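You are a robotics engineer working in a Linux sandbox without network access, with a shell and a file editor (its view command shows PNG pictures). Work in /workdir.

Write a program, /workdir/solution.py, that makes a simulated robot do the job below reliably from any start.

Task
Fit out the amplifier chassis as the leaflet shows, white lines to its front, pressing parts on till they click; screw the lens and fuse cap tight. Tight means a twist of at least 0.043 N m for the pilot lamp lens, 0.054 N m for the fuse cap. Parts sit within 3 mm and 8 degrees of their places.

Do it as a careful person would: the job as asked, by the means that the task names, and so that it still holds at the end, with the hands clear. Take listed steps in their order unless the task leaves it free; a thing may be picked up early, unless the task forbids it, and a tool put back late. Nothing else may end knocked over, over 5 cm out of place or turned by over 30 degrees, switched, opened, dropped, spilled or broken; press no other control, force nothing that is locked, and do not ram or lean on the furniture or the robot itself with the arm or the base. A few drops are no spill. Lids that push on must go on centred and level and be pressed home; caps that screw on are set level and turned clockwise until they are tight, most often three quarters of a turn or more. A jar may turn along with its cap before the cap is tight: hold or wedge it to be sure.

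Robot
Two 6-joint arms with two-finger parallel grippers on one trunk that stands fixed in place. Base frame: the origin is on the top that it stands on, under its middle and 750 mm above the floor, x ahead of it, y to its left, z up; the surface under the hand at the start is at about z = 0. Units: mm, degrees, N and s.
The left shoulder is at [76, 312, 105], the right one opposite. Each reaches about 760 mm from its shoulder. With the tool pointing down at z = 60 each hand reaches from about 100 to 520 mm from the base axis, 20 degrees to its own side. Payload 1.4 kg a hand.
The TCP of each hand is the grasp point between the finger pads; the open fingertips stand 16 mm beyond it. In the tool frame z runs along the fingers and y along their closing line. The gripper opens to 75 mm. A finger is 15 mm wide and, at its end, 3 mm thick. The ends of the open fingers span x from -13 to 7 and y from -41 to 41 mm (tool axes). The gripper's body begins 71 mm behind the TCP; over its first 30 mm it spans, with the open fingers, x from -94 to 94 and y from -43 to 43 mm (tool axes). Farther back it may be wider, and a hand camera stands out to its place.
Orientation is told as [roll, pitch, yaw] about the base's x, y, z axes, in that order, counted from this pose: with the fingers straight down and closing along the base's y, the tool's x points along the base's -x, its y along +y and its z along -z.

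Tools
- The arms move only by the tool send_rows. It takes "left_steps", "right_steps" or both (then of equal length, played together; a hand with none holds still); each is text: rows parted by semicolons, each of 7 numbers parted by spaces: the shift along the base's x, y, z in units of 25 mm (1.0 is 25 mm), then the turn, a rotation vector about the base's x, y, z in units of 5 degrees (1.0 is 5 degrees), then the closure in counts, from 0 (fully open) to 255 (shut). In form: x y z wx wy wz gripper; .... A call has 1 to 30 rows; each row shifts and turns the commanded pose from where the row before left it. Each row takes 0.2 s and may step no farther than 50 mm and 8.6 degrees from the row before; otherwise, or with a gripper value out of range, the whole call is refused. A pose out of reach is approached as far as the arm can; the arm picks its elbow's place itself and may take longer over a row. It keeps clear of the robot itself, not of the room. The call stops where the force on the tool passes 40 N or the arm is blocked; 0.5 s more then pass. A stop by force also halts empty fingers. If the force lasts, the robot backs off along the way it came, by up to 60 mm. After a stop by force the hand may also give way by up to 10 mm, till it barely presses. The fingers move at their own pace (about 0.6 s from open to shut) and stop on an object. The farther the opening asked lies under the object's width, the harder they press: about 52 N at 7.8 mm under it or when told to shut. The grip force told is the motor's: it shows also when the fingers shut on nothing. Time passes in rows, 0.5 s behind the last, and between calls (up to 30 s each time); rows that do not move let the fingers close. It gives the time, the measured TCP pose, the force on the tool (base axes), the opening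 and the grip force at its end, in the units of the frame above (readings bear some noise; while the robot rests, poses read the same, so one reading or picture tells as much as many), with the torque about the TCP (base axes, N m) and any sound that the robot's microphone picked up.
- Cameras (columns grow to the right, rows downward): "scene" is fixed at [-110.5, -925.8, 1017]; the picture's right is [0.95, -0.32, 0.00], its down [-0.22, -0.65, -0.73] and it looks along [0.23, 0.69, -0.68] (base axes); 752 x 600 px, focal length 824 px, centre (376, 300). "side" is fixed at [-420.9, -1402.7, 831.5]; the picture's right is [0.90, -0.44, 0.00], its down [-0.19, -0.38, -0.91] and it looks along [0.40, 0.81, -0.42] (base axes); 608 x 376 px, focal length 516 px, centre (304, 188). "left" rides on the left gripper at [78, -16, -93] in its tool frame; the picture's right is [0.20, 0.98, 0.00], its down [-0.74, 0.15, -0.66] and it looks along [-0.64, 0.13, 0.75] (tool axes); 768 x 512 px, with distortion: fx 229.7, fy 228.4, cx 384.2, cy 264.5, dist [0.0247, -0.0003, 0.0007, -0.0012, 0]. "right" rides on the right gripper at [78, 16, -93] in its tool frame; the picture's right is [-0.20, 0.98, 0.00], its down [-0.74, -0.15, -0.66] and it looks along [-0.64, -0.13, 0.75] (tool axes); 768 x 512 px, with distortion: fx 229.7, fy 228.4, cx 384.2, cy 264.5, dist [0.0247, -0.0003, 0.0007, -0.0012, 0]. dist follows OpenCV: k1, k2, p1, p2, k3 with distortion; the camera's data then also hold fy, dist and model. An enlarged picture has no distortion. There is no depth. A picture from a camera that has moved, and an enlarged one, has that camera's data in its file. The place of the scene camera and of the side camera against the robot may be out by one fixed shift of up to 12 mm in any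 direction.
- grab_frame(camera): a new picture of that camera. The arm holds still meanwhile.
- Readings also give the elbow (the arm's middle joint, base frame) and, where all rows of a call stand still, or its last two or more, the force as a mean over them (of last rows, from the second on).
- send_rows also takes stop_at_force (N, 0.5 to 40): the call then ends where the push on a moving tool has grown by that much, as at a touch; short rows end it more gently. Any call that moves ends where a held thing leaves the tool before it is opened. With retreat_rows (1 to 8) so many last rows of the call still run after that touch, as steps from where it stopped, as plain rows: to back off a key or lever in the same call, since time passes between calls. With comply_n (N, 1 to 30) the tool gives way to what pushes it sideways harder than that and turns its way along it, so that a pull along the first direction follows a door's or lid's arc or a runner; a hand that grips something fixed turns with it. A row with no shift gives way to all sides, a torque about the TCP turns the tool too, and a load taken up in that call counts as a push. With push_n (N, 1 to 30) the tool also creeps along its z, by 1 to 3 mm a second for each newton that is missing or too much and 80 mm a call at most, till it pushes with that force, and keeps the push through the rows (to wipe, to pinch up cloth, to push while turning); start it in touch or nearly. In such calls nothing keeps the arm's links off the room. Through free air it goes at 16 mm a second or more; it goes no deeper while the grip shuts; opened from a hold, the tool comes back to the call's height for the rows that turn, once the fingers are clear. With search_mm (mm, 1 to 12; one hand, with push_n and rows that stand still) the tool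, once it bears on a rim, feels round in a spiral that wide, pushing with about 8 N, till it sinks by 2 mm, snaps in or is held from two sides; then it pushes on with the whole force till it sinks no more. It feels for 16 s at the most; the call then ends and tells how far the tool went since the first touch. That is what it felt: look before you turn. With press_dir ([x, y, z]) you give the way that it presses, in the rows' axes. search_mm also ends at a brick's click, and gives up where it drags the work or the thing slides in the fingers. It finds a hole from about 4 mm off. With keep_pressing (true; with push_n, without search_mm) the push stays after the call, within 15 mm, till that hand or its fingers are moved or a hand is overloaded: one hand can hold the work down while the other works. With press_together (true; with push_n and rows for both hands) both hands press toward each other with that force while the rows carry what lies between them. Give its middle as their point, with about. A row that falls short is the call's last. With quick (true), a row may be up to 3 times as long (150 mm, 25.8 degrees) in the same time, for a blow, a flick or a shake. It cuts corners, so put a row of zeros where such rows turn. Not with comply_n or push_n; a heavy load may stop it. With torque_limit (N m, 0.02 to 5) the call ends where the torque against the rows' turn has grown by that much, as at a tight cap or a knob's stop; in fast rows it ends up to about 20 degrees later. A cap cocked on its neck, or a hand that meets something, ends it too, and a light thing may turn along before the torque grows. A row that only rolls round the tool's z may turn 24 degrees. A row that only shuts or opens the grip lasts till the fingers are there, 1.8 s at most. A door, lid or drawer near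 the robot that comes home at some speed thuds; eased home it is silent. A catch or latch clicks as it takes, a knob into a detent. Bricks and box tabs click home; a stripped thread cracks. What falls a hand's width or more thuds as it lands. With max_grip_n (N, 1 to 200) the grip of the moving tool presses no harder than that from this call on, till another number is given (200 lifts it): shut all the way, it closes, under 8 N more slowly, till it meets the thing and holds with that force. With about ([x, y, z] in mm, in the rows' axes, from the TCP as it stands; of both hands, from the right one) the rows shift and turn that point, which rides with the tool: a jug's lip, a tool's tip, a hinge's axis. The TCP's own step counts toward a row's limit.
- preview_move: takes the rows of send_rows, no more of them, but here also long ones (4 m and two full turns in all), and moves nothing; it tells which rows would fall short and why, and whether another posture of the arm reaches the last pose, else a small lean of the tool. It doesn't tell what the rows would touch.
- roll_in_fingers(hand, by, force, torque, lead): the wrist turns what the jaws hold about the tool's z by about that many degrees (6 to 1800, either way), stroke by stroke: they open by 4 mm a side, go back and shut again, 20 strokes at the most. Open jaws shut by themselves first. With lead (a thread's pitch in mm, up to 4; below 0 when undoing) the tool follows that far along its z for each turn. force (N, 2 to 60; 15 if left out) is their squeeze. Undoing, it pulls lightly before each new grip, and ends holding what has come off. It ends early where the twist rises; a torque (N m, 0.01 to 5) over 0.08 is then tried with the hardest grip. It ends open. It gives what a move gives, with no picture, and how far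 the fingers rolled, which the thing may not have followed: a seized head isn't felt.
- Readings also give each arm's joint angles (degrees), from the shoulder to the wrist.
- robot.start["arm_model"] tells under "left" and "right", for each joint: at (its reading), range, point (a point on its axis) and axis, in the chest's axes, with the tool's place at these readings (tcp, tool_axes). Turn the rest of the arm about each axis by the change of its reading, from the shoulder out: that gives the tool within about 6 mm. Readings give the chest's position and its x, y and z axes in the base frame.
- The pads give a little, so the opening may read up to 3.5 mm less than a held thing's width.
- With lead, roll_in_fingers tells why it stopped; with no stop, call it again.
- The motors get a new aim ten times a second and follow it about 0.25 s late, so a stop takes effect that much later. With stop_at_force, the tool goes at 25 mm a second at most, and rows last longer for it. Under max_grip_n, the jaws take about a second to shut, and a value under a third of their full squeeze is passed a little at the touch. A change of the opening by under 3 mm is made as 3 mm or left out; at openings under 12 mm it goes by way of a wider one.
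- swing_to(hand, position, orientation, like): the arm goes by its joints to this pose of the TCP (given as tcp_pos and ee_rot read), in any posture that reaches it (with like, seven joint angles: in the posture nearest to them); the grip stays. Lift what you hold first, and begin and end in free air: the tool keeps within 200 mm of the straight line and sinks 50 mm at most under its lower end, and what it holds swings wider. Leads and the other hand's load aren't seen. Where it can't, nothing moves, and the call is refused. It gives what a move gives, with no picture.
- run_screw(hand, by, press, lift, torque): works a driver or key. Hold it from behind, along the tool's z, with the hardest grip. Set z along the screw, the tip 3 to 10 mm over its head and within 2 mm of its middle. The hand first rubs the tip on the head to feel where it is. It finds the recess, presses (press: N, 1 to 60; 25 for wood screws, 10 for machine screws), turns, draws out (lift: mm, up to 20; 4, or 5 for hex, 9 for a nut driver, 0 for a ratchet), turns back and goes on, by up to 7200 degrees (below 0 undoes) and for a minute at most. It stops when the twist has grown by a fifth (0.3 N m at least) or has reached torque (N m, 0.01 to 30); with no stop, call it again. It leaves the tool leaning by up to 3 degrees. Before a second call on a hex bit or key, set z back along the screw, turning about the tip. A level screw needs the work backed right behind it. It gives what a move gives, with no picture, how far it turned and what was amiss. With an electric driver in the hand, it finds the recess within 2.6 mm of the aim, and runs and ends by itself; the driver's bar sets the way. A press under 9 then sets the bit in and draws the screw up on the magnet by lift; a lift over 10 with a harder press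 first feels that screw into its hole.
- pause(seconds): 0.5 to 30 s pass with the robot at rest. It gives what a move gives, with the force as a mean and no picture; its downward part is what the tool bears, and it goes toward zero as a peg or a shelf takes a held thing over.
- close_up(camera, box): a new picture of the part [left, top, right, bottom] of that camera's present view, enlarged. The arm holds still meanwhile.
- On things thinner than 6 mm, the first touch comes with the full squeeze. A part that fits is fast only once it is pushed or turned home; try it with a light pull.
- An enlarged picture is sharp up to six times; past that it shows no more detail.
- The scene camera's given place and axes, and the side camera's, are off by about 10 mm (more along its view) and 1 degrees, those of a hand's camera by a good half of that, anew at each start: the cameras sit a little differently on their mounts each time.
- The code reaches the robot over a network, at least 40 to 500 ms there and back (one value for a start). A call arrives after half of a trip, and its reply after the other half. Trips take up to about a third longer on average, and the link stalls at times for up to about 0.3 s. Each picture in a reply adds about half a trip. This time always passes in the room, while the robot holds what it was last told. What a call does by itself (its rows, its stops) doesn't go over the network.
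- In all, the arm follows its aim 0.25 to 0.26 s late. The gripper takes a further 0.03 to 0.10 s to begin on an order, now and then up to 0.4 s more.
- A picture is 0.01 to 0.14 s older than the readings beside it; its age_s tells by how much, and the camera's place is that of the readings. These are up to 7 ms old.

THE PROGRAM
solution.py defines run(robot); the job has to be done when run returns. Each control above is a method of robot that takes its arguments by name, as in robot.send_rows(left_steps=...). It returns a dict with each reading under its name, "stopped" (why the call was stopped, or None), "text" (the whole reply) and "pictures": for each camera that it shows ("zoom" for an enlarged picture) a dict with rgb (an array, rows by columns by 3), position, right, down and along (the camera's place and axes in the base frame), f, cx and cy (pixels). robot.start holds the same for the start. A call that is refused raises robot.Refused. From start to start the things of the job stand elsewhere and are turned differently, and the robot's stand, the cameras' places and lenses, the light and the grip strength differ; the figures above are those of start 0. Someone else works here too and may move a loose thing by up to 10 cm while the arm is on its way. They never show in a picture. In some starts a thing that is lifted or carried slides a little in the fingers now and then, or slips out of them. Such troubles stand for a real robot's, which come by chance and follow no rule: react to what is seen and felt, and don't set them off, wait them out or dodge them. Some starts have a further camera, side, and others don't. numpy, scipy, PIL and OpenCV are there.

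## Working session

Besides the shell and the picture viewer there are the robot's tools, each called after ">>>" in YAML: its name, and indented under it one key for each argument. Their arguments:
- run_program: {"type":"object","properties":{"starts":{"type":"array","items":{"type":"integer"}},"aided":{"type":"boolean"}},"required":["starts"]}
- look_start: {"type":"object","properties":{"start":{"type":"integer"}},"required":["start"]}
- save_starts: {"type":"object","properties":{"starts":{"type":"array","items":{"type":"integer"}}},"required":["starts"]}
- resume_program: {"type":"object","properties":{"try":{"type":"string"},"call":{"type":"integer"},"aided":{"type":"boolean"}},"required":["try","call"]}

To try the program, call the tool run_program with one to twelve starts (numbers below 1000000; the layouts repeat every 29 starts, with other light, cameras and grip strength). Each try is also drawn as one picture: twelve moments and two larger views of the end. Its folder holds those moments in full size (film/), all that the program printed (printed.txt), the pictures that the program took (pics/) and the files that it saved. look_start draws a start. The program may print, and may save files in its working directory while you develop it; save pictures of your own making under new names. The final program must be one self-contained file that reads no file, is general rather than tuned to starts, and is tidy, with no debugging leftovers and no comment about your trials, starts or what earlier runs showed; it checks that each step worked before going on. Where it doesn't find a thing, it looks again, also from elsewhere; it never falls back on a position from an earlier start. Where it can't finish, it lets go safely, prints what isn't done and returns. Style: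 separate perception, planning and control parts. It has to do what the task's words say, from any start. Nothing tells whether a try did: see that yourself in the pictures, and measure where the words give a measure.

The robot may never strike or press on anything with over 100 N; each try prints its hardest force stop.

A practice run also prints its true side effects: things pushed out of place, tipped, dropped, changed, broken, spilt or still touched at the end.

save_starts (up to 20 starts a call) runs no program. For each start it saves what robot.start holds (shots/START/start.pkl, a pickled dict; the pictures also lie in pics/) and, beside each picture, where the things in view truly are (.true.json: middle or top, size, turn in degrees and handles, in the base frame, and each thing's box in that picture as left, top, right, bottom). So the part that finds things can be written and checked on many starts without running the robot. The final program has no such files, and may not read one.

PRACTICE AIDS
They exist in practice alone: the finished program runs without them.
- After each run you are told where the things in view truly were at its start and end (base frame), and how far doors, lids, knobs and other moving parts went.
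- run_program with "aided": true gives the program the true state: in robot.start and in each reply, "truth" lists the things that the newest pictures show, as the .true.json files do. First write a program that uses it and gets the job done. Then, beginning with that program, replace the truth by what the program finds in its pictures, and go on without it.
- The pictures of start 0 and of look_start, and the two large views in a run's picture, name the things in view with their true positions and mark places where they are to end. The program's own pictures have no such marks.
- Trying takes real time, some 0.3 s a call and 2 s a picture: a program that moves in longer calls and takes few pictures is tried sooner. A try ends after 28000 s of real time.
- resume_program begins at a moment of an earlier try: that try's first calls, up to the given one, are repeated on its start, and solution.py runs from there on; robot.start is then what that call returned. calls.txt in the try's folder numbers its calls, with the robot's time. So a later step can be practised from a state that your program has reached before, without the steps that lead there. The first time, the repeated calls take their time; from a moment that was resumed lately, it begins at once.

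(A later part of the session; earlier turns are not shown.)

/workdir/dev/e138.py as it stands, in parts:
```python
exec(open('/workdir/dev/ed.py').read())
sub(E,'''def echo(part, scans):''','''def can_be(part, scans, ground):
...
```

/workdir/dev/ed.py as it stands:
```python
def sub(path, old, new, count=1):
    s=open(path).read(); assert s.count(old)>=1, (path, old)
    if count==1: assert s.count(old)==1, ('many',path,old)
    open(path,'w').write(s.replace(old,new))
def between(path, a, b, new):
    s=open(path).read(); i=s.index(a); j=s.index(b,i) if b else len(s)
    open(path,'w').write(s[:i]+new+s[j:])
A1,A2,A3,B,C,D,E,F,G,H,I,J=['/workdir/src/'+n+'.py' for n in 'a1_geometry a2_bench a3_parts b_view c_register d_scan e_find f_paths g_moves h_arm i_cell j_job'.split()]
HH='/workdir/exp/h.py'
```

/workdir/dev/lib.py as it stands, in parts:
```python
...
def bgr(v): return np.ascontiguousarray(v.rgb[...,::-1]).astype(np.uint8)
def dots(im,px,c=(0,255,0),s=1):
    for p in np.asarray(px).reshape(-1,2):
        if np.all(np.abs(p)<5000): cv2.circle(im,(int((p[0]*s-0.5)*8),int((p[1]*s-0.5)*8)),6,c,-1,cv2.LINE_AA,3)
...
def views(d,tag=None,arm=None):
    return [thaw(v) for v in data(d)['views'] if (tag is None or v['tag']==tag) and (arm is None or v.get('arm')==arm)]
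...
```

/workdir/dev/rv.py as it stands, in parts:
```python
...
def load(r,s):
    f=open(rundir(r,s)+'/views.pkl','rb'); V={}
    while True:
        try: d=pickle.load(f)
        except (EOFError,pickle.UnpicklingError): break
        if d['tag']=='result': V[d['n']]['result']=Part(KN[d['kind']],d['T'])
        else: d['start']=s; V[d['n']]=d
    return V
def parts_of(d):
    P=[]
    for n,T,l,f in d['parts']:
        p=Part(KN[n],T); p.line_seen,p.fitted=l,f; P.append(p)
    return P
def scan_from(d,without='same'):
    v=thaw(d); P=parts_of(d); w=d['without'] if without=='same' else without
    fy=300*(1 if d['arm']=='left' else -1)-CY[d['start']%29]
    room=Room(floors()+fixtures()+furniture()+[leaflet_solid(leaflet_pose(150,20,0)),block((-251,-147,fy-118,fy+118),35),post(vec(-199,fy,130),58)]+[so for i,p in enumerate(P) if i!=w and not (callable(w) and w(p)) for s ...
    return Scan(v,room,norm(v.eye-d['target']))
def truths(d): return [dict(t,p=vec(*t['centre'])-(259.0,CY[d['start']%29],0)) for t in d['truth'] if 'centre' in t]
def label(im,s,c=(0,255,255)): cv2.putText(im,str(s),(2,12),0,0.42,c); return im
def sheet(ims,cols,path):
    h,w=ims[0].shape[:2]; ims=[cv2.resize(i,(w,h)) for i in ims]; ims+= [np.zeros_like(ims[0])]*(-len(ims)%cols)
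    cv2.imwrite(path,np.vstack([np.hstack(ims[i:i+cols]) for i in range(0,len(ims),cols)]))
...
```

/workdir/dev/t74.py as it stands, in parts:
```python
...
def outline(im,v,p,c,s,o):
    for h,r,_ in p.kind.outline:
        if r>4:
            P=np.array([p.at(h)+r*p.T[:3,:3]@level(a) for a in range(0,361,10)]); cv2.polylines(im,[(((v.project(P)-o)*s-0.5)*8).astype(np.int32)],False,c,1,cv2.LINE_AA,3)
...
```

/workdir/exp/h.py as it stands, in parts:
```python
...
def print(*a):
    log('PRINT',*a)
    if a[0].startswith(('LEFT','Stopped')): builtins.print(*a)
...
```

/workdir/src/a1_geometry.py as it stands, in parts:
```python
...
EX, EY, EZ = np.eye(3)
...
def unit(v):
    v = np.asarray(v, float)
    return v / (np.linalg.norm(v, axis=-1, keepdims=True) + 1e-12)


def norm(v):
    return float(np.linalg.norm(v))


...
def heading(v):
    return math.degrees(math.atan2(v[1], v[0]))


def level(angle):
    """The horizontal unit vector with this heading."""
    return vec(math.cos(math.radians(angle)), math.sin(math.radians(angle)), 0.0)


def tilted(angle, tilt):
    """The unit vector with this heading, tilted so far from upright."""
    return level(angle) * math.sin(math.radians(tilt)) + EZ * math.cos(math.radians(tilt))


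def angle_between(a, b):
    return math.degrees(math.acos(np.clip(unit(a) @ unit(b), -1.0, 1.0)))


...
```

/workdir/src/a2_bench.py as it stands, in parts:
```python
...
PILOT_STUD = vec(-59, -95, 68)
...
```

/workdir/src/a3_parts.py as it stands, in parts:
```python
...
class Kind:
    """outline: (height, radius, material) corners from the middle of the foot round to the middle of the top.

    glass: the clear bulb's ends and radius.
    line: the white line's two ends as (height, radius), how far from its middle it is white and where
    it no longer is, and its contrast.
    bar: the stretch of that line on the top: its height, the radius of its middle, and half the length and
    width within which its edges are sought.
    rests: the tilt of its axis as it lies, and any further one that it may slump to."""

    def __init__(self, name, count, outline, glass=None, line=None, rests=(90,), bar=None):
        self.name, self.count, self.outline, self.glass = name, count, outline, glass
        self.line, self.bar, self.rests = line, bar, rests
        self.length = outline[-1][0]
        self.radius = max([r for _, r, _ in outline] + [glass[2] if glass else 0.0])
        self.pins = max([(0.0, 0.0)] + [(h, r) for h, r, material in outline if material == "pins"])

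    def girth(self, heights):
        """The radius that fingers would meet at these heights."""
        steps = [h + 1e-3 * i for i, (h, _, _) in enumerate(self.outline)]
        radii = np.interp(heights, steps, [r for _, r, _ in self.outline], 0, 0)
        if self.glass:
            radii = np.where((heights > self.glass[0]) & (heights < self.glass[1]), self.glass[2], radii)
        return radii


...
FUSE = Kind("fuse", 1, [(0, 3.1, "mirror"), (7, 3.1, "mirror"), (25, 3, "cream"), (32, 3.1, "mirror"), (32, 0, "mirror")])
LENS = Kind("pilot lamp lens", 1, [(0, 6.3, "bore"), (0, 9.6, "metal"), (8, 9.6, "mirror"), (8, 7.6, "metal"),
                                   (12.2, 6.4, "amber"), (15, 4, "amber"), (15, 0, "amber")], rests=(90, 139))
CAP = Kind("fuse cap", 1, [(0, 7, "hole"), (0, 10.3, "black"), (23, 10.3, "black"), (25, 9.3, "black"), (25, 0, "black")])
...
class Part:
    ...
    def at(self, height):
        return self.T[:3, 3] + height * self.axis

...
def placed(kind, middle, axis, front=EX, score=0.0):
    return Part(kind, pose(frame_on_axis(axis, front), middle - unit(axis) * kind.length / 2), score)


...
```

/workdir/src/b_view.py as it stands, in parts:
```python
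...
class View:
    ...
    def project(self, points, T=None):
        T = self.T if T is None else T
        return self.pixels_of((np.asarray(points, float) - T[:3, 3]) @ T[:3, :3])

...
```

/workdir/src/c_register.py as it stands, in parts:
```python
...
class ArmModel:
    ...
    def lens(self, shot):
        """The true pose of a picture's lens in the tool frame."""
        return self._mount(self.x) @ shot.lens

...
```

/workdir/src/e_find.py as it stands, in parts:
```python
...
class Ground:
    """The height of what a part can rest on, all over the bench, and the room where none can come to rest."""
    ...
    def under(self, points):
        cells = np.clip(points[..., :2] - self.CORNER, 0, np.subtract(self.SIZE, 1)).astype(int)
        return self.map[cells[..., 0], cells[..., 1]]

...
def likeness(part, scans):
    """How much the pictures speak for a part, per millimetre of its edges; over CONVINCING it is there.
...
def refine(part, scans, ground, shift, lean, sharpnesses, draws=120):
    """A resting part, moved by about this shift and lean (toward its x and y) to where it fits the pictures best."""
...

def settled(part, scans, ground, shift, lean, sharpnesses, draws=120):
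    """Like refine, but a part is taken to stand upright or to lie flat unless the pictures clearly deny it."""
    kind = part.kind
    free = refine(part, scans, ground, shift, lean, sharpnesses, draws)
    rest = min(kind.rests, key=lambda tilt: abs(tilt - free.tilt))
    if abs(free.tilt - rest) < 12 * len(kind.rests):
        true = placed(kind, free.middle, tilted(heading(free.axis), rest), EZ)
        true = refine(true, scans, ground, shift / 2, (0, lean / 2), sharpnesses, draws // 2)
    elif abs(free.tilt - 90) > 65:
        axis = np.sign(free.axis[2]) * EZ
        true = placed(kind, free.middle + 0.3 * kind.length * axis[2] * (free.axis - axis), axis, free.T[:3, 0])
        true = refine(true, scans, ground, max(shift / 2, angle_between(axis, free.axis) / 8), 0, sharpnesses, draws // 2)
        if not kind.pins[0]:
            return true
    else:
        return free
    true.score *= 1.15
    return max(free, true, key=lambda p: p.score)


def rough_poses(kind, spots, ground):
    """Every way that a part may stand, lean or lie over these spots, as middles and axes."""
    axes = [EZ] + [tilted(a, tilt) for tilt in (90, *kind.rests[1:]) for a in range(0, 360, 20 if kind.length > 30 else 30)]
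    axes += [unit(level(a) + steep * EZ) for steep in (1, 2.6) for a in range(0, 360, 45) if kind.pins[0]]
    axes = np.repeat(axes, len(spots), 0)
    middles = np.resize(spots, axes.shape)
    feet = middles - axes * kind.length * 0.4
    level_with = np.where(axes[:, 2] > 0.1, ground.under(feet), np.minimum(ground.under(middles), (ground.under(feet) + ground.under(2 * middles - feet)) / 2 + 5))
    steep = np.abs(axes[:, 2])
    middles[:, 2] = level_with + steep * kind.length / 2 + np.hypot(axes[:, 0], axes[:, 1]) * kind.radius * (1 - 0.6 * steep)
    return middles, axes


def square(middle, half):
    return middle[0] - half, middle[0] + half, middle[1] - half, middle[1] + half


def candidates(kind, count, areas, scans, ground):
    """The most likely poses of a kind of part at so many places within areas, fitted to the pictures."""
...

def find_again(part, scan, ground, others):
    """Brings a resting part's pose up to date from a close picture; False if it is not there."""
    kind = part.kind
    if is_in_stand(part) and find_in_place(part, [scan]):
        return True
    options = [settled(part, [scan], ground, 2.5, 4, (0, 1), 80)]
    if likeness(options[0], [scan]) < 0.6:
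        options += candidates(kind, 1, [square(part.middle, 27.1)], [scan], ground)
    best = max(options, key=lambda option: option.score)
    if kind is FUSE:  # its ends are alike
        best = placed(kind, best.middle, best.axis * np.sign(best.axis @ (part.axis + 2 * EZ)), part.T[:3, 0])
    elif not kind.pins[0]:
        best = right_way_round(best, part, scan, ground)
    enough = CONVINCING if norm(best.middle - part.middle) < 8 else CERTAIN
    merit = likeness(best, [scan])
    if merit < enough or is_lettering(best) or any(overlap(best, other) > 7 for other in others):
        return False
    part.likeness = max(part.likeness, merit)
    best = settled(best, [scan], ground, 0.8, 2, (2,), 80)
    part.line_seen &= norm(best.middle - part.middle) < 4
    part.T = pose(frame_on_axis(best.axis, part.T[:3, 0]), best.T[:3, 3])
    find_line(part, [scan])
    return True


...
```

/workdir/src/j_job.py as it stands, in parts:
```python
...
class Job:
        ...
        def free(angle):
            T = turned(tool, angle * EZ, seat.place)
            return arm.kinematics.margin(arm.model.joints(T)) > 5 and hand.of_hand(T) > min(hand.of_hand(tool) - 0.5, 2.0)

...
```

```bash
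cd /workdir && python - <<'E'
exec(open('/workdir/dev/ed.py').read())
sub(A3,'rests=(90, 139))','rests=(90, 139, 180))')
sub(A3,'and any further one that it may slump to.','and the further ones that it tends to tumble to.')
sub(E,'''    if abs(free.tilt - rest) < 12 * len(kind.rests):''','''    if rest < 180 and abs(free.tilt - rest) < (12 if kind.length > 20 else 20):''')
sub(E,'''    axes = [EZ] + [tilted(a, tilt) for tilt in (90, *kind.rests[1:]) for a in range(0, 360, 20 if kind.length > 30 else 30)]
''','''    step = 20 if kind.length > 30 else 30
    axes = [EZ] + [tilted(a, tilt) for tilt in (90, *kind.rests[1:]) for a in range(0, 360, step if tilt < 180 else 360)]
''')
E
cat > dev/t133.py <<'E'
# find_again on every saved close view of the lens
exec(open('/workdir/dev/rv.py').read())
ground=Ground(); kind=LENS; bad=0; tot=0; errs=[]
for r in map(int,sys.argv[1:]):
  for dd in sorted(glob.glob(f'/workdir/runs/{r:03d}_start*/views.pkl')):
    s=int(dd.split('start')[1].split('/')[0]); V=load(r,s)
    for n,d in V.items():
        if d['tag']!='scan' or d.get('without') is None or d['parts'][d['without']][0]!=kind.name or d['parts'][d['without']][3]: continue
        ts=[t for t in truths(d) if 'lens' in t['name']]
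        if not ts: continue
        t=ts[0]; P=parts_of(d); p=P[d['without']]
        if t['p'][2]-ground.under(t['p'])>10.5 or norm(p.middle-t['p'])>15 or norm((t['p']-PILOT_STUD)[:2])<8: continue
        sc=scan_from(d); t0=p.tilt
        ok=find_again(p,sc,ground,[o for o in P if o is not p]); tot+=1; e=p.middle-t['p']
        if t['tilt']<5: errs.append([*e,likeness(p,[sc])])
        if not ok or abs(p.tilt-t['tilt'])>3 or norm(e)>2.5 or t['tilt']>5:
            print(r,s,n,f"true t{t['tilt']} view {angle_between(sc.view.eye-t['p'],EZ):.0f} was t{t0:.0f} ->",ok,e.round(1),f't{p.tilt:.0f} l{likeness(p,[sc]):.2f}',flush=True)
print(tot,len(errs),np.mean(errs,0),np.std(errs,0))
E
(timeout 500 python dev/t133.py 44 > /tmp/a.txt 2>&1 & timeout 500 python dev/t133.py 27 28 29 30 31 33 34 > /tmp/b.txt 2>&1; wait; cat /tmp/a.txt /tmp/b.txt)
```

```text
44 300 76 true t0 view 68 was t0 -> False [ 0.9 -0.1  0.3] t0 l0.28
44 300 78 true t0 view 68 was t0 -> True [ 2.5 -0.2 -0. ] t0 l0.34
44 300 79 true t0 view 53 was t114 -> False [-3.7  0.7 -0.3] t114 l-0.10
44 300 81 true t0 view 68 was t0 -> False [ 0.9  0.2 -0.4] t0 l0.06
44 300 83 true t0 view 68 was t0 -> False [ 0.9 -0.4 -0.3] t0 l0.20
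44 300 84 true t0 view 56 was t111 -> False [-4.6  0.1  0.7] t111 l-0.04
44 302 57 true t139 view 31 was t131 -> True [0.4 0.  0.5] t139 l0.48
44 302 58 true t139 view 11 was t116 -> True [ 3.1  1.  -1.3] t0 l0.46
44 302 59 true t139 view 32 was t0 -> True [0.1 0.1 0.7] t139 l0.63
44 302 63 true t139 view 2 was t0 -> True [-0.1  0.2  0.3] t139 l0.65
44 302 64 true t139 view 30 was t0 -> True [0.2 0.1 0.6] t139 l0.53
44 302 66 true t139 view 21 was t122 -> True [-0.6 -0.3  0.5] t139 l0.70
44 302 67 true t139 view 32 was t0 -> True [-0.1  0.   0.8] t139 l0.59
44 302 68 true t139 view 24 was t124 -> True [-0.1 -0.2  0.4] t139 l0.68
44 302 69 true t139 view 23 was t139 -> True [-0.3  0.5  0.3] t139 l0.71
44 302 70 true t139 view 61 was t150 -> True [-0.9  0.8  0.2] t139 l0.55
44 302 71 true t139 view 61 was t120 -> True [ 2.8  1.9 -0. ] t114 l0.50
44 302 72 true t139 view 39 was t118 -> True [-0.2 -1.2 -0.2] t133 l0.40
44 302 73 true t139 view 23 was t141 -> True [0.4 0.2 0.7] t139 l0.56
44 302 77 true t139 view 1 was t0 -> True [ 3.1  0.7 -0.2] t180 l0.45
44 302 78 true t139 view 30 was t0 -> True [0.4 0.2 0.2] t139 l0.53
44 302 80 true t139 view 2 was t120 -> True [ 8.2  4.6 -0.1] t139 l0.50
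44 302 81 true t139 view 32 was t0 -> True [-0.1  0.2  1. ] t139 l0.63
44 302 82 true t139 view 21 was t57 -> True [0.1 0.1 0.7] t139 l0.60
44 302 83 true t139 view 20 was t117 -> True [ 0.2 -1.   0.8] t139 l0.65
44 302 84 true t139 view 20 was t128 -> True [0.5 0.6 0.5] t139 l0.74
44 302 85 true t139 view 19 was t145 -> True [ 0.5 -0.1  0.7] t139 l0.67
44 302 86 true t139 view 74 was t180 -> False [ 2.4 -0.7 -3.8] t180 l0.00
44 302 87 true t139 view 2 was t180 -> True [ 6.4  0.2 -0.7] t0 l0.33
44 303 48 true t180 view 30 was t0 -> True [ 0.9 -0.1 -0.9] t180 l0.61
44 303 49 true t180 view 23 was t0 -> True [-1.9  0.6 -0.3] t0 l0.51
44 303 50 true t180 view 25 was t32 -> True [-1.4  0.5  1.3] t27 l0.55
44 303 52 true t180 view 30 was t0 -> True [ 2.4 -2.   4.3] t49 l0.54
44 303 53 true t180 view 24 was t47 -> True [-1.2  1.6  0.1] t27 l0.69
44 303 54 true t180 view 33 was t0 -> True [3.  3.2 0.4] t0 l0.66
44 303 56 true t180 view 32 was t0 -> True [ 2.3 -2.3  0.4] t38 l0.56
44 303 57 true t180 view 76 was t47 -> True [-2.2  3.5 -0.9] t180 l0.55
44 303 59 true t180 view 36 was t0 -> True [ 4. -0. -1.] t0 l0.43
44 303 60 true t180 view 28 was t0 -> True [ 0.5 -5.2 -1.4] t148 l0.65
44 303 62 true t180 view 36 was t0 -> True [5.7 0.8 0.2] t0 l0.50
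44 303 63 true t180 view 28 was t38 -> True [ 0.6 -3.9 -0.1] t148 l0.61
44 303 65 true t180 view 2 was t0 -> True [ 0.6 -0.3 -1. ] t180 l0.76
44 303 66 true t180 view 31 was t0 -> True [ 2.1 -1.9 -1. ] t0 l0.53
44 306 57 true t0 view 68 was t0 -> False [ 0.7 -0.2 -0.3] t0 l0.24
44 306 59 true t0 view 68 was t0 -> False [ 1.   0.1 -0.6] t0 l0.25
44 306 61 true t90 view 43 was t90 -> True [-0.5 -0.2  1. ] t90 l0.71
44 306 62 true t90 view 30 was t90 -> True [-0.4  0.2  0.8] t90 l0.65
44 306 63 true t139 view 32 was t90 -> True [ 1.1 -0.4  1.4] t107 l0.61
44 306 64 true t139 view 32 was t60 -> True [0.5 0.3 0.7] t139 l0.60
44 306 65 true t139 view 26 was t110 -> True [0.3 0.1 0.3] t139 l0.72
44 306 69 true t180 view 31 was t0 -> True [ 4.5  0.2 -0.3] t139 l0.65
44 306 70 true t180 view 27 was t39 -> True [0.4 0.5 3.5] t35 l0.62
44 306 72 true t139 view 31 was t1 -> True [1.2 1.3 0.4] t139 l0.72
44 306 73 true t139 view 32 was t107 -> True [ 2.3  0.4 -0.2] t139 l0.86
44 306 74 true t139 view 8 was t32 -> True [-0.3 -1.5 -2.7] t0 l0.41
44 307 57 true t0 view 68 was t0 -> True [ 1.2  2.3 -0.2] t0 l0.50
44 307 59 true t0 view 32 was t0 -> False [-0.1 -0.1 -0.3] t0 l0.00
44 309 22 true t139 view 44 was t0 -> True [ 1.  -0.2  0.5] t139 l0.71
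44 309 23 true t139 view 32 was t90 -> True [ 0.5 -0.2  0.5] t139 l0.78
44 309 24 true t139 view 33 was t0 -> True [ 0.6 -0.9 -0.4] t139 l0.88
44 309 25 true t139 view 68 was t36 -> True [-0.9  0.1  3.3] t47 l0.59
44 309 26 true t139 view 68 was t47 -> True [ 0.9 -0.6  4.6] t66 l0.59
44 309 27 true t139 view 31 was t66 -> True [-0.   0.9  0.5] t139 l0.36
44 309 28 true t139 view 39 was t111 -> True [ 0.5 -0.2 -1.3] t141 l0.42
44 309 29 true t139 view 41 was t124 -> True [-0.7  0.1 -0.5] t139 l0.40
44 309 30 true t139 view 28 was t133 -> True [ 0.4 -1.  -1. ] t139 l0.86
44 309 31 true t139 view 34 was t0 -> True [ 2.   0.1 -0.4] t139 l0.87
44 309 32 true t139 view 29 was t39 -> True [0.  2.8 2.8] t28 l0.61
44 309 33 true t139 view 41 was t28 -> True [1.7 1.5 0.7] t139 l0.50
44 309 34 true t139 view 32 was t39 -> True [ 1.2 -0.3 -0.6] t139 l0.93
44 309 35 true t139 view 21 was t32 -> True [ 0.1  2.4 -0.7] t0 l0.52
44 309 36 true t139 view 34 was t0 -> True [ 1.1 -0.8  0. ] t139 l0.78
44 310 76 true t139 view 31 was t0 -> True [ 1.   0.7 -0.8] t139 l0.80
44 310 77 true t139 view 27 was t0 -> True [ 0.2 -1.7 -2.3] t139 l0.74
44 310 79 true t139 view 0 was t0 -> True [0.1 0.4 0.3] t139 l0.68
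44 310 80 true t139 view 32 was t0 -> True [ 0.6  0.6 -0.4] t139 l0.82
44 310 82 true t139 view 1 was t0 -> True [0.7 0.7 0.3] t139 l0.69
44 310 83 true t139 view 32 was t0 -> True [ 1.1  3.4 -1.1] t32 l0.53
44 310 85 true t139 view 1 was t142 -> True [ 0.2  0.9 -0.5] t139 l0.70
44 310 86 true t139 view 32 was t0 -> True [ 0.9  4.4 -1.3] t150 l0.70
44 310 97 true t139 view 1 was t0 -> True [0.1 0.1 0. ] t139 l0.69
44 310 98 true t139 view 36 was t0 -> True [-1.3 -0.1  0.4] t145 l0.89
44 310 99 true t139 view 68 was t35 -> True [ 0.7 -0.9  2.7] t48 l0.60
44 310 100 true t139 view 69 was t49 -> True [ 4.1 -2.8  3.2] t65 l0.63
44 310 101 true t139 view 24 was t65 -> True [0.  0.3 0.1] t139 l0.62
44 310 103 true t139 view 32 was t0 -> True [0.4 2.9 0.4] t32 l0.58
44 310 104 true t139 view 28 was t0 -> True [ 0.2 -2.8 -2.9] t139 l0.72
44 310 106 true t139 view 1 was t144 -> True [ 0.2  0.4 -0.4] t139 l0.66
44 310 107 true t139 view 30 was t144 -> True [ 1.2  6.  -0.5] t139 l0.73
44 310 109 true t139 view 1 was t0 -> True [0.1 0.4 0. ] t139 l0.68
44 310 110 true t139 view 36 was t0 -> True [ 1.6  2.2 -0.7] t139 l0.86
44 310 111 true t139 view 71 was t38 -> True [ 1.  -0.4  0.2] t139 l0.70
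44 310 113 true t139 view 32 was t0 -> True [ 2.2  6.2 -1.5] t139 l0.76
44 310 114 true t139 view 49 was t29 -> True [-0.8  4.7  3.9] t44 l0.55
44 310 115 true t139 view 74 was t44 -> True [ 0.7 -0.2  0.2] t139 l0.68
44 310 116 true t139 view 66 was t49 -> True [ 3.3 -1.1  3.8] t60 l0.58
107 21 [ 0.3   0.03 -0.38  0.43] [1.67 0.69 0.51 0.29]
29 189 100 true t0 view 69 was t0 -> False [ 0.9 -0.4  0.2] t0 l0.31
29 189 102 true t0 view 68 was t0 -> False [ 0.6 -0.6 -0.6] t0 l0.33
29 189 104 true t0 view 67 was t0 -> False [ 0.5 -0.3  0.1] t0 l0.27
29 189 106 true t0 view 68 was t0 -> False [ 0.7 -0.5 -0.6] t0 l0.32
29 189 108 true t0 view 68 was t0 -> False [ 0.9 -0.4  0.4] t0 l0.25
29 189 110 true t0 view 68 was t0 -> True [ 2.9 -0.  -0.7] t0 l0.34
29 190 71 true t0 view 68 was t0 -> False [ 0.4 -0.1  1.3] t0 l0.10
29 190 73 true t0 view 74 was t0 -> False [ 0.9  0.1 -0.7] t0 l0.20
29 190 75 true t0 view 69 was t0 -> False [0.9 0.4 0.1] t0 l0.19
29 191 82 true t0 view 69 was t0 -> False [ 0.8 -0.2  0.2] t0 l0.24
29 191 84 true t0 view 69 was t0 -> False [ 0.8 -0.1 -0.4] t0 l0.27
29 191 86 true t0 view 68 was t0 -> True [ 3.7  0.4 -0.4] t0 l0.34
29 200 78 true t0 view 67 was t0 -> False [ 0.6 -0.1  0.7] t0 l0.28
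29 200 80 true t0 view 67 was t0 -> False [ 1.   0.1 -0.1] t0 l0.15
29 200 82 true t0 view 68 was t0 -> False [ 0.8  0.1 -0.3] t0 l0.20
30 205 72 true t0 view 68 was t0 -> True [ 2.9  0.2 -0.6] t0 l0.37
30 210 77 true t0 view 66 was t0 -> False [0.5 0.2 0.7] t0 l0.13
30 213 103 true t0 view 67 was t0 -> False [ 1.   0.3 -0.5] t0 l0.24
31 256 74 true t0 view 68 was t0 -> False [0.5 0.4 1. ] t0 l0.28
31 256 76 true t0 view 67 was t0 -> False [ 0.9 -0.1 -0.2] t0 l0.08
31 256 78 true t0 view 32 was t0 -> True [2.1 1.6 0.2] t0 l0.66
31 259 73 true t0 view 69 was t0 -> False [ 0.6 -0.1  0.3] t0 l-0.01
31 259 75 true t0 view 69 was t0 -> False [ 0.6 -0.3 -0.2] t0 l0.08
33 306 83 true t0 view 68 was t0 -> False [ 0.8 -0.1  0. ] t0 l0.11
33 306 85 true t0 view 72 was t0 -> True [ 2.9  0.8 -0.1] t0 l0.32
33 306 87 true t0 view 68 was t0 -> False [ 0.8  1.  -0.1] t0 l0.09
33 306 89 true t0 view 68 was t0 -> False [ 0.8 -0.2 -0.6] t0 l0.33
33 307 84 true t0 view 69 was t0 -> False [ 0.9  0.1 -0.1] t0 l0.20
33 307 86 true t0 view 32 was t1 -> True [ 1.7 -0.1 -1.8] t0 l0.57
33 316 82 true t0 view 68 was t0 -> True [ 3.2 -0.2 -0.7] t0 l0.32
34 350 73 true t0 view 69 was t0 -> False [ 0.5 -0.2  0.7] t0 l-0.04
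34 355 75 true t0 view 68 was t0 -> False [ 0.9 -0.1 -0.7] t0 l0.17
34 355 77 true t0 view 67 was t0 -> False [ 0.6 -1.  -0.4] t0 l0.12
34 358 84 true t0 view 68 was t0 -> False [ 0.6 -0.2  0.4] t0 l0.27
34 358 86 true t0 view 69 was t0 -> False [ 0.9  0.  -0.6] t0 l0.33
101 101 [ 0.77 -0.03 -0.3   0.53] [0.84 0.56 0.52 0.25]
```

```bash
cd /workdir && grep -n -B3 -A2 "#10[02] " runs/029_start189/log.txt | cut -c1-170; grep -n -B3 -A1 "#7[57] " runs/034_start355/log.txt | cut -c1-170
```

```text
455- 759  1134   inplace #99 cam0.2 True like 0.34 fuse [ -59. -160. 75.] t0.0 | err [ 0. -1. 0.] t0
456- 759  1134 SEAT pilot lamp pilot lamp lens cpu 130 mem 328 real 2737
457- 759  1134  TAKE right park c43.5 [80.9 -284.4 17.2] t0 lean40 h18 gap19 tool40>40 to [-20. -80. 59.] t0
458: 764  1146   again #100 unplaced cam0.0 True moved 24.7 like 0.39 pilot lam [ 103.9 -285.7 8.2] t90.0
459- 764  1146   replan
460- 764  1146  SEARCH pilot lamp lens [103.9 -285.7 8.2]
--
463- 768  1158    get_clear left [-0.1 -0.2 -0.3]
464- 769  1160    get_clear right [0.1 -0.1 -0. ]
465- 769  1160  TAKE right park c44.9 [80.6 -284.6 16.4] t0 lean40 h18 gap19 tool40>40 to [-20. -80. 59.] t0
466: 772  1164   again #102 unplaced cam0.0 False moved 0.0 like 0.32 pilot lam [ 80.6 -284.6 16.4] t0.0 | err [ 0.6 -0.6 -0.6] t0
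467- 772  1164  SEARCH pilot lamp lens [80.6 -284.6 16.4]
468- 775  1169  searched True ['pilot lam [ 80.5 -284.3 17.1] t0.0 | err [ 0.5 -0.3 0.1] t0']
312- 544   950   inplace #74 cam0.5 True like 0.41 fuse [ -59. -160. 75.] t0.0 | err [0. 0. 0.] t0
313- 544   950 SEAT pilot lamp pilot lamp lens cpu 100 mem 333 real 2652
314- 544   950  TAKE right park c44.5 [80.9 -284.1 16.3] t0 lean40 h18 gap19 tool40>40 to [-20. -80. 59.] t0
315: 548   960   again #75 unplaced cam0.0 False moved 0.0 like 0.15 pilot lam [ 80.9 -284.1 16.3] t0.0 | err [ 0.9 -0.1 -0.7] t0
316- 548   960  SEARCH pilot lamp lens [80.9 -284.1 16.3]
317- 551   966  searched True ['pilot lam [ 80.6 -285. 16.6] t0.0 | err [ 0.6 -1. -0.4] t0']
318- 551   966   replan
319- 551   966  TAKE right park c44.4 [80.6 -285. 16.6] t0 lean40 h18 gap19 tool40>40 to [-20. -80. 59.] t0
320: 554   972   again #77 unplaced cam0.0 False moved 0.0 like 0.12 pilot lam [ 80.6 -285. 16.6] t0.0 | err [ 0.6 -1. -0.4] t0
321- 558   979   grip moved [-0.3 0.3 -0.5] foot[80.6 -285. 9.1] t0.0 F[-0.4 -0.5 0. ] Mz0.00 gap17.7 g16 aim[-0. 0.3 0.9]
```

```bash
cd /workdir && python - <<'E'
exec(open('/workdir/dev/ed.py').read())
sub(A3,'''        self.length = outline[-1][0]
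''','''        self.length, self.tumbles = outline[-1][0], len(rests) > 1
''')
between(E,'def settled(','def rough_poses(','''def settled(part, scans, ground, shift, lean, sharpnesses, draws=120):
    """Like refine, but a part is taken to stand upright or to lie flat unless the pictures clearly deny it.

    One that tumbles is always taken to be at one of its rests."""
    kind = part.kind
    free = refine(part, scans, ground, shift, lean, sharpnesses, draws)
    rest = min((0, 180, *kind.rests), key=lambda tilt: abs(tilt - free.tilt))
    stands = rest in (0, 180)
    if abs(free.tilt - rest) > (25 if stands else 12) and not kind.tumbles:
        return free
    if stands:
        axis = np.sign(free.axis[2]) * EZ
        true = placed(kind, free.middle + 0.3 * kind.length * axis[2] * (free.axis - axis), axis, free.T[:3, 0])
        true = refine(true, scans, ground, max(shift / 2, angle_between(axis, free.axis) / 8), 0, sharpnesses, draws // 2)
    else:
        true = placed(kind, free.middle, tilted(heading(free.axis), rest), EZ)
        true = refine(true, scans, ground, shift / 2, (0, lean / 2), sharpnesses, draws // 2)
    if kind.tumbles or stands and not kind.pins[0]:
        return true
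    true.score *= 1.15
    return max(free, true, key=lambda p: p.score)


''')
sub(E,'''    if likeness(options[0], [scan]) < 0.6:''','''    if kind.tumbles or likeness(options[0], [scan]) < 0.6:''')
sub(E,'''    elif not kind.pins[0]:
        best = right_way_round''','''    elif not kind.pins[0] and not kind.tumbles:
        best = right_way_round''')
E
sed -i "s/ or t\['tilt'\]>5:/:/; s/norm(e)>2.5/norm(e)>2.8/" dev/t133.py; sed -i "s/if not ok or/if (not ok and angle_between(sc.view.eye-t['p'],EZ)<60) or ok and/; s/ok and abs(p.tilt-t\['tilt'\])>3 or norm(e)>2.8/ok and (abs(p.tilt-t['tilt'])>3 or norm(e)>2.8)/" dev/t133.py
(timeout 500 python dev/t133.py 44 > /tmp/a.txt 2>&1 & timeout 500 python dev/t133.py 27 28 29 30 31 33 34 > /tmp/b.txt 2>&1; wait; cat /tmp/a.txt /tmp/b.txt)
```

```text
44 300 79 true t0 view 53 was t114 -> False [-3.7  0.7 -0.3] t114 l-0.10
44 300 84 true t0 view 56 was t111 -> False [-4.6  0.1  0.7] t111 l-0.04
44 302 58 true t139 view 11 was t116 -> True [ 3.1  1.  -1.3] t0 l0.46
44 302 71 true t139 view 61 was t120 -> True [-3.8 -2.1  3.6] t90 l0.32
44 302 77 true t139 view 1 was t0 -> True [ 3.1  0.7 -0.2] t180 l0.45
44 302 80 true t139 view 2 was t120 -> True [ 3.2  0.8 -0.8] t0 l0.34
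44 302 87 true t139 view 2 was t180 -> True [ 6.4  0.2 -0.7] t0 l0.33
44 303 49 true t180 view 23 was t0 -> True [-1.9  0.6 -0.3] t0 l0.51
44 303 50 true t180 view 25 was t32 -> True [-1.7  0.6  0.3] t139 l0.45
44 303 52 true t180 view 30 was t0 -> True [ 3.4 -3.1 -0.5] t0 l0.53
44 303 53 true t180 view 24 was t47 -> True [-1.3  1.8 -0.6] t0 l0.59
44 303 54 true t180 view 33 was t0 -> True [3.  3.2 0.4] t0 l0.66
44 303 56 true t180 view 32 was t0 -> True [ 2.1 -2.2 -1.2] t0 l0.48
44 303 57 true t180 view 76 was t47 -> True [-2.2  3.5 -0.9] t180 l0.55
44 303 59 true t180 view 36 was t0 -> True [ 4. -0. -1.] t0 l0.43
44 303 60 true t180 view 28 was t0 -> False [ 5.9  0.6 -0. ] t0 l-0.21
44 303 62 true t180 view 36 was t0 -> True [5.7 0.8 0.2] t0 l0.50
44 303 63 true t180 view 28 was t38 -> True [ 0.7 -5.2 -0.4] t0 l0.43
44 303 66 true t180 view 31 was t0 -> True [ 2.1 -1.9 -1. ] t0 l0.53
44 306 69 true t180 view 31 was t0 -> True [ 2.9  0.3 -0.6] t0 l0.42
44 306 70 true t180 view 27 was t39 -> True [ 2.4  0.5 -0.9] t0 l0.55
44 306 74 true t139 view 8 was t32 -> True [-0.3 -1.5 -2.7] t0 l0.41
44 307 59 true t0 view 32 was t0 -> False [-0.1 -0.1 -0.3] t0 l0.00
44 309 25 true t139 view 68 was t36 -> True [ 1.6 -5.1  3. ] t90 l0.57
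44 309 26 true t139 view 68 was t47 -> True [ 2.2 -5.7  1.3] t90 l0.62
44 309 32 true t139 view 29 was t39 -> True [ 2.9  1.1 -0.3] t139 l0.82
44 309 35 true t139 view 21 was t32 -> True [ 0.1  2.4 -0.7] t0 l0.52
44 310 77 true t139 view 27 was t0 -> True [ 0.2 -1.7 -2.3] t139 l0.74
44 310 83 true t139 view 32 was t0 -> True [ 2.  5. -1.] t139 l0.62
44 310 86 true t139 view 32 was t0 -> True [ 1.5  4.6 -0.2] t139 l0.65
44 310 99 true t139 view 68 was t35 -> True [ 4.  -4.   1.5] t90 l0.63
44 310 100 true t139 view 69 was t49 -> True [ 5.9 -4.1  0.9] t90 l0.67
44 310 103 true t139 view 32 was t0 -> True [ 2.1  2.5 -0.6] t139 l0.73
44 310 104 true t139 view 28 was t0 -> True [ 0.2 -2.8 -2.9] t139 l0.72
44 310 107 true t139 view 30 was t144 -> True [ 1.2  6.  -0.5] t139 l0.73
44 310 110 true t139 view 36 was t0 -> True [ 1.6  2.2 -0.7] t139 l0.86
44 310 113 true t139 view 32 was t0 -> True [ 2.2  6.2 -1.5] t139 l0.76
44 310 116 true t139 view 66 was t49 -> True [ 5.1 -2.4  0.9] t90 l0.64
107 21 [ 0.23  0.08 -0.41  0.44] [1.68 0.72 0.53 0.29]
29 189 110 true t0 view 68 was t0 -> True [ 2.9 -0.  -0.7] t0 l0.34
29 191 86 true t0 view 68 was t0 -> True [ 3.7  0.4 -0.4] t0 l0.34
29 200 82 true t0 view 68 was t0 -> True [ 3.7 -0.1 -0.7] t0 l0.34
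30 205 72 true t0 view 68 was t0 -> True [ 2.9  0.2 -0.6] t0 l0.37
33 306 85 true t0 view 72 was t0 -> True [ 2.9  0.8 -0.1] t0 l0.32
33 316 82 true t0 view 68 was t0 -> True [ 3.2 -0.2 -0.7] t0 l0.32
101 101 [ 0.77 -0.01 -0.4   0.55] [0.96 0.58 0.49 0.22]
```

```bash
cd /workdir && cat > dev/t134.py <<'E'
exec(open('/workdir/dev/rv.py').read())
ims=[]; ground=Ground()
for s,ns in ((303,(48,49,52,54,56,59,62,66)),(306,(69,70))):
    V=load(44,s)
    for n in ns:
        d=V[n]; t=[t for t in truths(d) if 'lens' in t['name']][0]; sc=scan_from(d,lambda p:p.kind is LENS); v=sc.view
        p=placed(LENS,t['p'],-EZ); p=refine(p,[sc],ground,1.5,0,(1,1),80); q=refine(placed(LENS,t['p']+unit((t['p']-v.eye)*(1,1,0))*-3,EZ),[sc],ground,3,0,(0,1),80)
        c=v.project(t['p']); r=int(17*v.f[0]/norm(v.eye-t['p'])); k=100/r
        im=cv2.resize(cv2.getRectSubPix(bgr(v),(2*r,2*r),tuple(map(float,c))),(200,200),interpolation=cv2.INTER_CUBIC)
        for h,rr in ((0,6.3),(0,9.6),(8,9.6)):
            dots(im,(v.project(np.array([p.at(h)+rr*level(a) for a in range(0,360,20)]))-c)*k+100)
        ims.append(label(im,f"{n} dn l{likeness(p,[sc]):.2f} s{p.score:.0f} up l{likeness(q,[sc]):.2f} s{q.score:.0f}")); print(n,(p.middle-t['p']).round(1),round(likeness(p,[sc]),2),round(p.score),'up',round(likeness(q,[sc]),2),round(q.score))
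sheet(ims,5,'/workdir/v/lens.png')
E
python dev/t134.py
```

```text
48 [ 0.9 -0.1 -0.7] 0.62 71 up 0.37 60
49 [ 2.  -0.3 -0.7] 0.46 52 up 0.56 82
52 [ 1.1 -0.5 -0.9] 0.72 83 up 0.54 88
54 [ 1.2  0.  -0.4] 0.79 93 up 0.67 108
56 [ 0.8 -0.4 -1. ] 0.8 87 up 0.59 91
59 [ 1.1 -0.5 -0.6] 0.67 79 up 0.49 80
62 [ 0.9 -0.4 -0.5] 0.69 82 up 0.54 87
66 [ 0.5 -0.3 -0.6] 0.83 96 up 0.61 100
69 [ 1.   0.1 -0.9] 0.75 87 up 0.47 77
70 [ 0.5  0.2 -0.7] 0.83 97 up 0.59 96
```

View /workdir/v/lens.png

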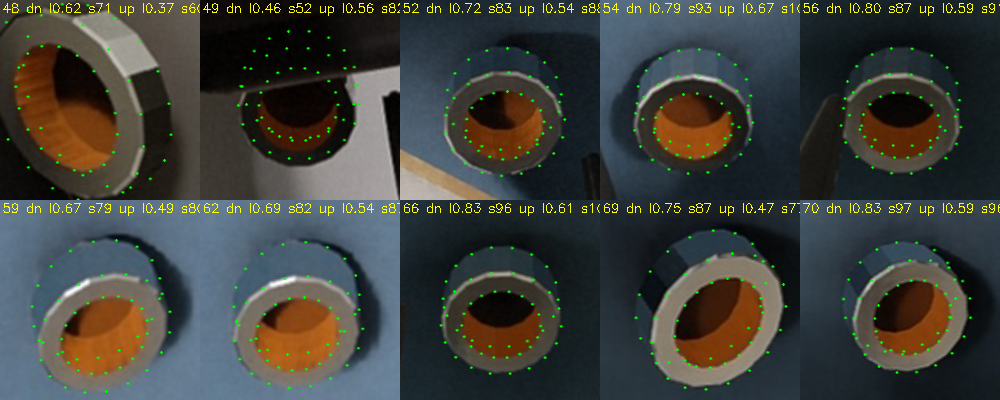

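```bash
cd /workdir && python - <<'E'
exec(open('/workdir/dev/ed.py').read())
sub(E,'''    if kind.tumbles or likeness(options[0], [scan]) < 0.6:
        options += candidates(kind, 1, [square(part.middle, 27.1)], [scan], ground)
    best = max(options, key=lambda option: option.score)
    if kind is FUSE:  # its ends are alike
        best = placed(kind, best.middle, best.axis * np.sign(best.axis @ (part.axis + 2 * EZ)), part.T[:3, 0])
    elif not kind.pins[0] and not kind.tumbles:
''','''    if likeness(options[0], [scan]) < 0.6:
        options += candidates(kind, 1, [square(part.middle, 27.1)], [scan], ground)
    best = max(options, key=lambda option: option.score)
    if kind is FUSE:  # its ends are alike
        best = placed(kind, best.middle, best.axis * np.sign(best.axis @ (part.axis + 2 * EZ)), part.T[:3, 0])
    elif kind.tumbles:
        best = right_rest(best, scan, ground)
    elif not kind.pins[0]:
''')
sub(E,'''def find_again(''','''def right_rest(found, scan, ground):
    """Of all the ways in which a part that tumbles may rest where it is found, the one that a picture is most like."""
    kind, options = found.kind, [found]
    for tilt in (0, *found.kind.rests):
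        axes = [tilted(angle, tilt) for angle in range(0, 360, 45 if tilt % 180 else 360)]
        tried = [refine(placed(kind, found.middle, axis, EZ), [scan], ground, 3.5, (0, 12 * (len(axes) > 1)), [0], 40) for axis in axes]
        options.append(settled(max(tried, key=lambda part: part.score), [scan], ground, 1.6, 4, [1], 60))
    return max(options, key=lambda option: likeness(option, [scan]) + 0.06 * (option.tilt < 1))


def find_again(''')
E
grep -n "def frame_on_axis" -A8 src/a1_geometry.py
(timeout 500 python dev/t133.py 44 > /tmp/a.txt 2>&1 & timeout 500 python dev/t133.py 27 28 29 30 31 33 34 > /tmp/b.txt 2>&1; wait; cat /tmp/a.txt /tmp/b.txt)
```

```text
115:def frame_on_axis(axis, front=EX):
116-    """A rotation whose z is the axis and whose x lies toward front."""
117-    z = unit(axis)
118-    if abs(z @ unit(front)) > 0.99:
119-        front = EY if abs(z[1]) < 0.9 else EZ
120-    y = unit(cross(z, front))
121-    return np.column_stack([cross(y, z), y, z])
122-
123-
44 300 79 true t0 view 53 was t114 -> True [ 2.7 -1.8 -0.5] t0 l0.48
44 300 84 true t0 view 56 was t111 -> False [-4.6  0.1  0.7] t111 l-0.04
44 302 80 true t139 view 2 was t120 -> True [9.  2.4 0.2] t139 l0.55
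44 303 49 true t180 view 23 was t0 -> True [-1.9  0.6 -0.3] t0 l0.51
44 303 57 true t180 view 76 was t47 -> True [-2.3  3.5 -0.9] t180 l0.55
44 303 60 true t180 view 28 was t0 -> True [ 0.6 -2.6 -2.1] t180 l0.69
44 303 63 true t180 view 28 was t38 -> True [ 0.6 -2.3 -2. ] t180 l0.68
44 307 59 true t0 view 32 was t0 -> False [-0.1 -0.1 -0.3] t0 l0.00
44 309 32 true t139 view 29 was t39 -> True [ 3.3  1.  -1.1] t139 l0.83
44 310 77 true t139 view 27 was t0 -> True [ 0.2 -1.7 -2.3] t139 l0.74
44 310 83 true t139 view 32 was t0 -> True [ 2.3  4.2 -1.3] t139 l0.65
44 310 86 true t139 view 32 was t0 -> True [ 1.7  4.2 -0.3] t139 l0.66
44 310 99 true t139 view 68 was t35 -> True [ 3.8 -3.8 -1.4] t139 l0.80
44 310 100 true t139 view 69 was t49 -> True [ 2.1 -1.7 -0.9] t139 l0.78
44 310 103 true t139 view 32 was t0 -> True [ 2.1  2.5 -0.6] t139 l0.73
44 310 104 true t139 view 28 was t0 -> True [ 0.2 -2.8 -2.9] t139 l0.72
44 310 107 true t139 view 30 was t144 -> True [ 1.2  6.  -0.5] t139 l0.73
44 310 110 true t139 view 36 was t0 -> True [ 2.2  2.3 -1.4] t139 l0.86
44 310 113 true t139 view 32 was t0 -> True [ 2.4  2.1 -1.3] t139 l0.73
44 310 116 true t139 view 66 was t49 -> True [10.3 -6.   1.9] t90 l0.72
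107 21 [ 0.54 -0.04 -0.44  0.47] [1.5  0.8  0.51 0.26]
29 189 110 true t0 view 68 was t0 -> True [ 3.  -0.1 -0.8] t0 l0.33
29 191 86 true t0 view 68 was t0 -> True [ 3.7  0.4 -0.4] t0 l0.34
29 200 82 true t0 view 68 was t0 -> True [ 2.9 -0.3 -0.3] t0 l0.35
30 205 72 true t0 view 68 was t0 -> True [ 2.9  0.2 -0.6] t0 l0.37
33 306 85 true t0 view 72 was t0 -> True [ 2.9  0.8 -0.1] t0 l0.32
33 316 82 true t0 view 68 was t0 -> True [ 3.2 -0.2 -0.7] t0 l0.32
101 101 [ 0.81 -0.01 -0.39  0.55] [0.97 0.59 0.53 0.22]
```

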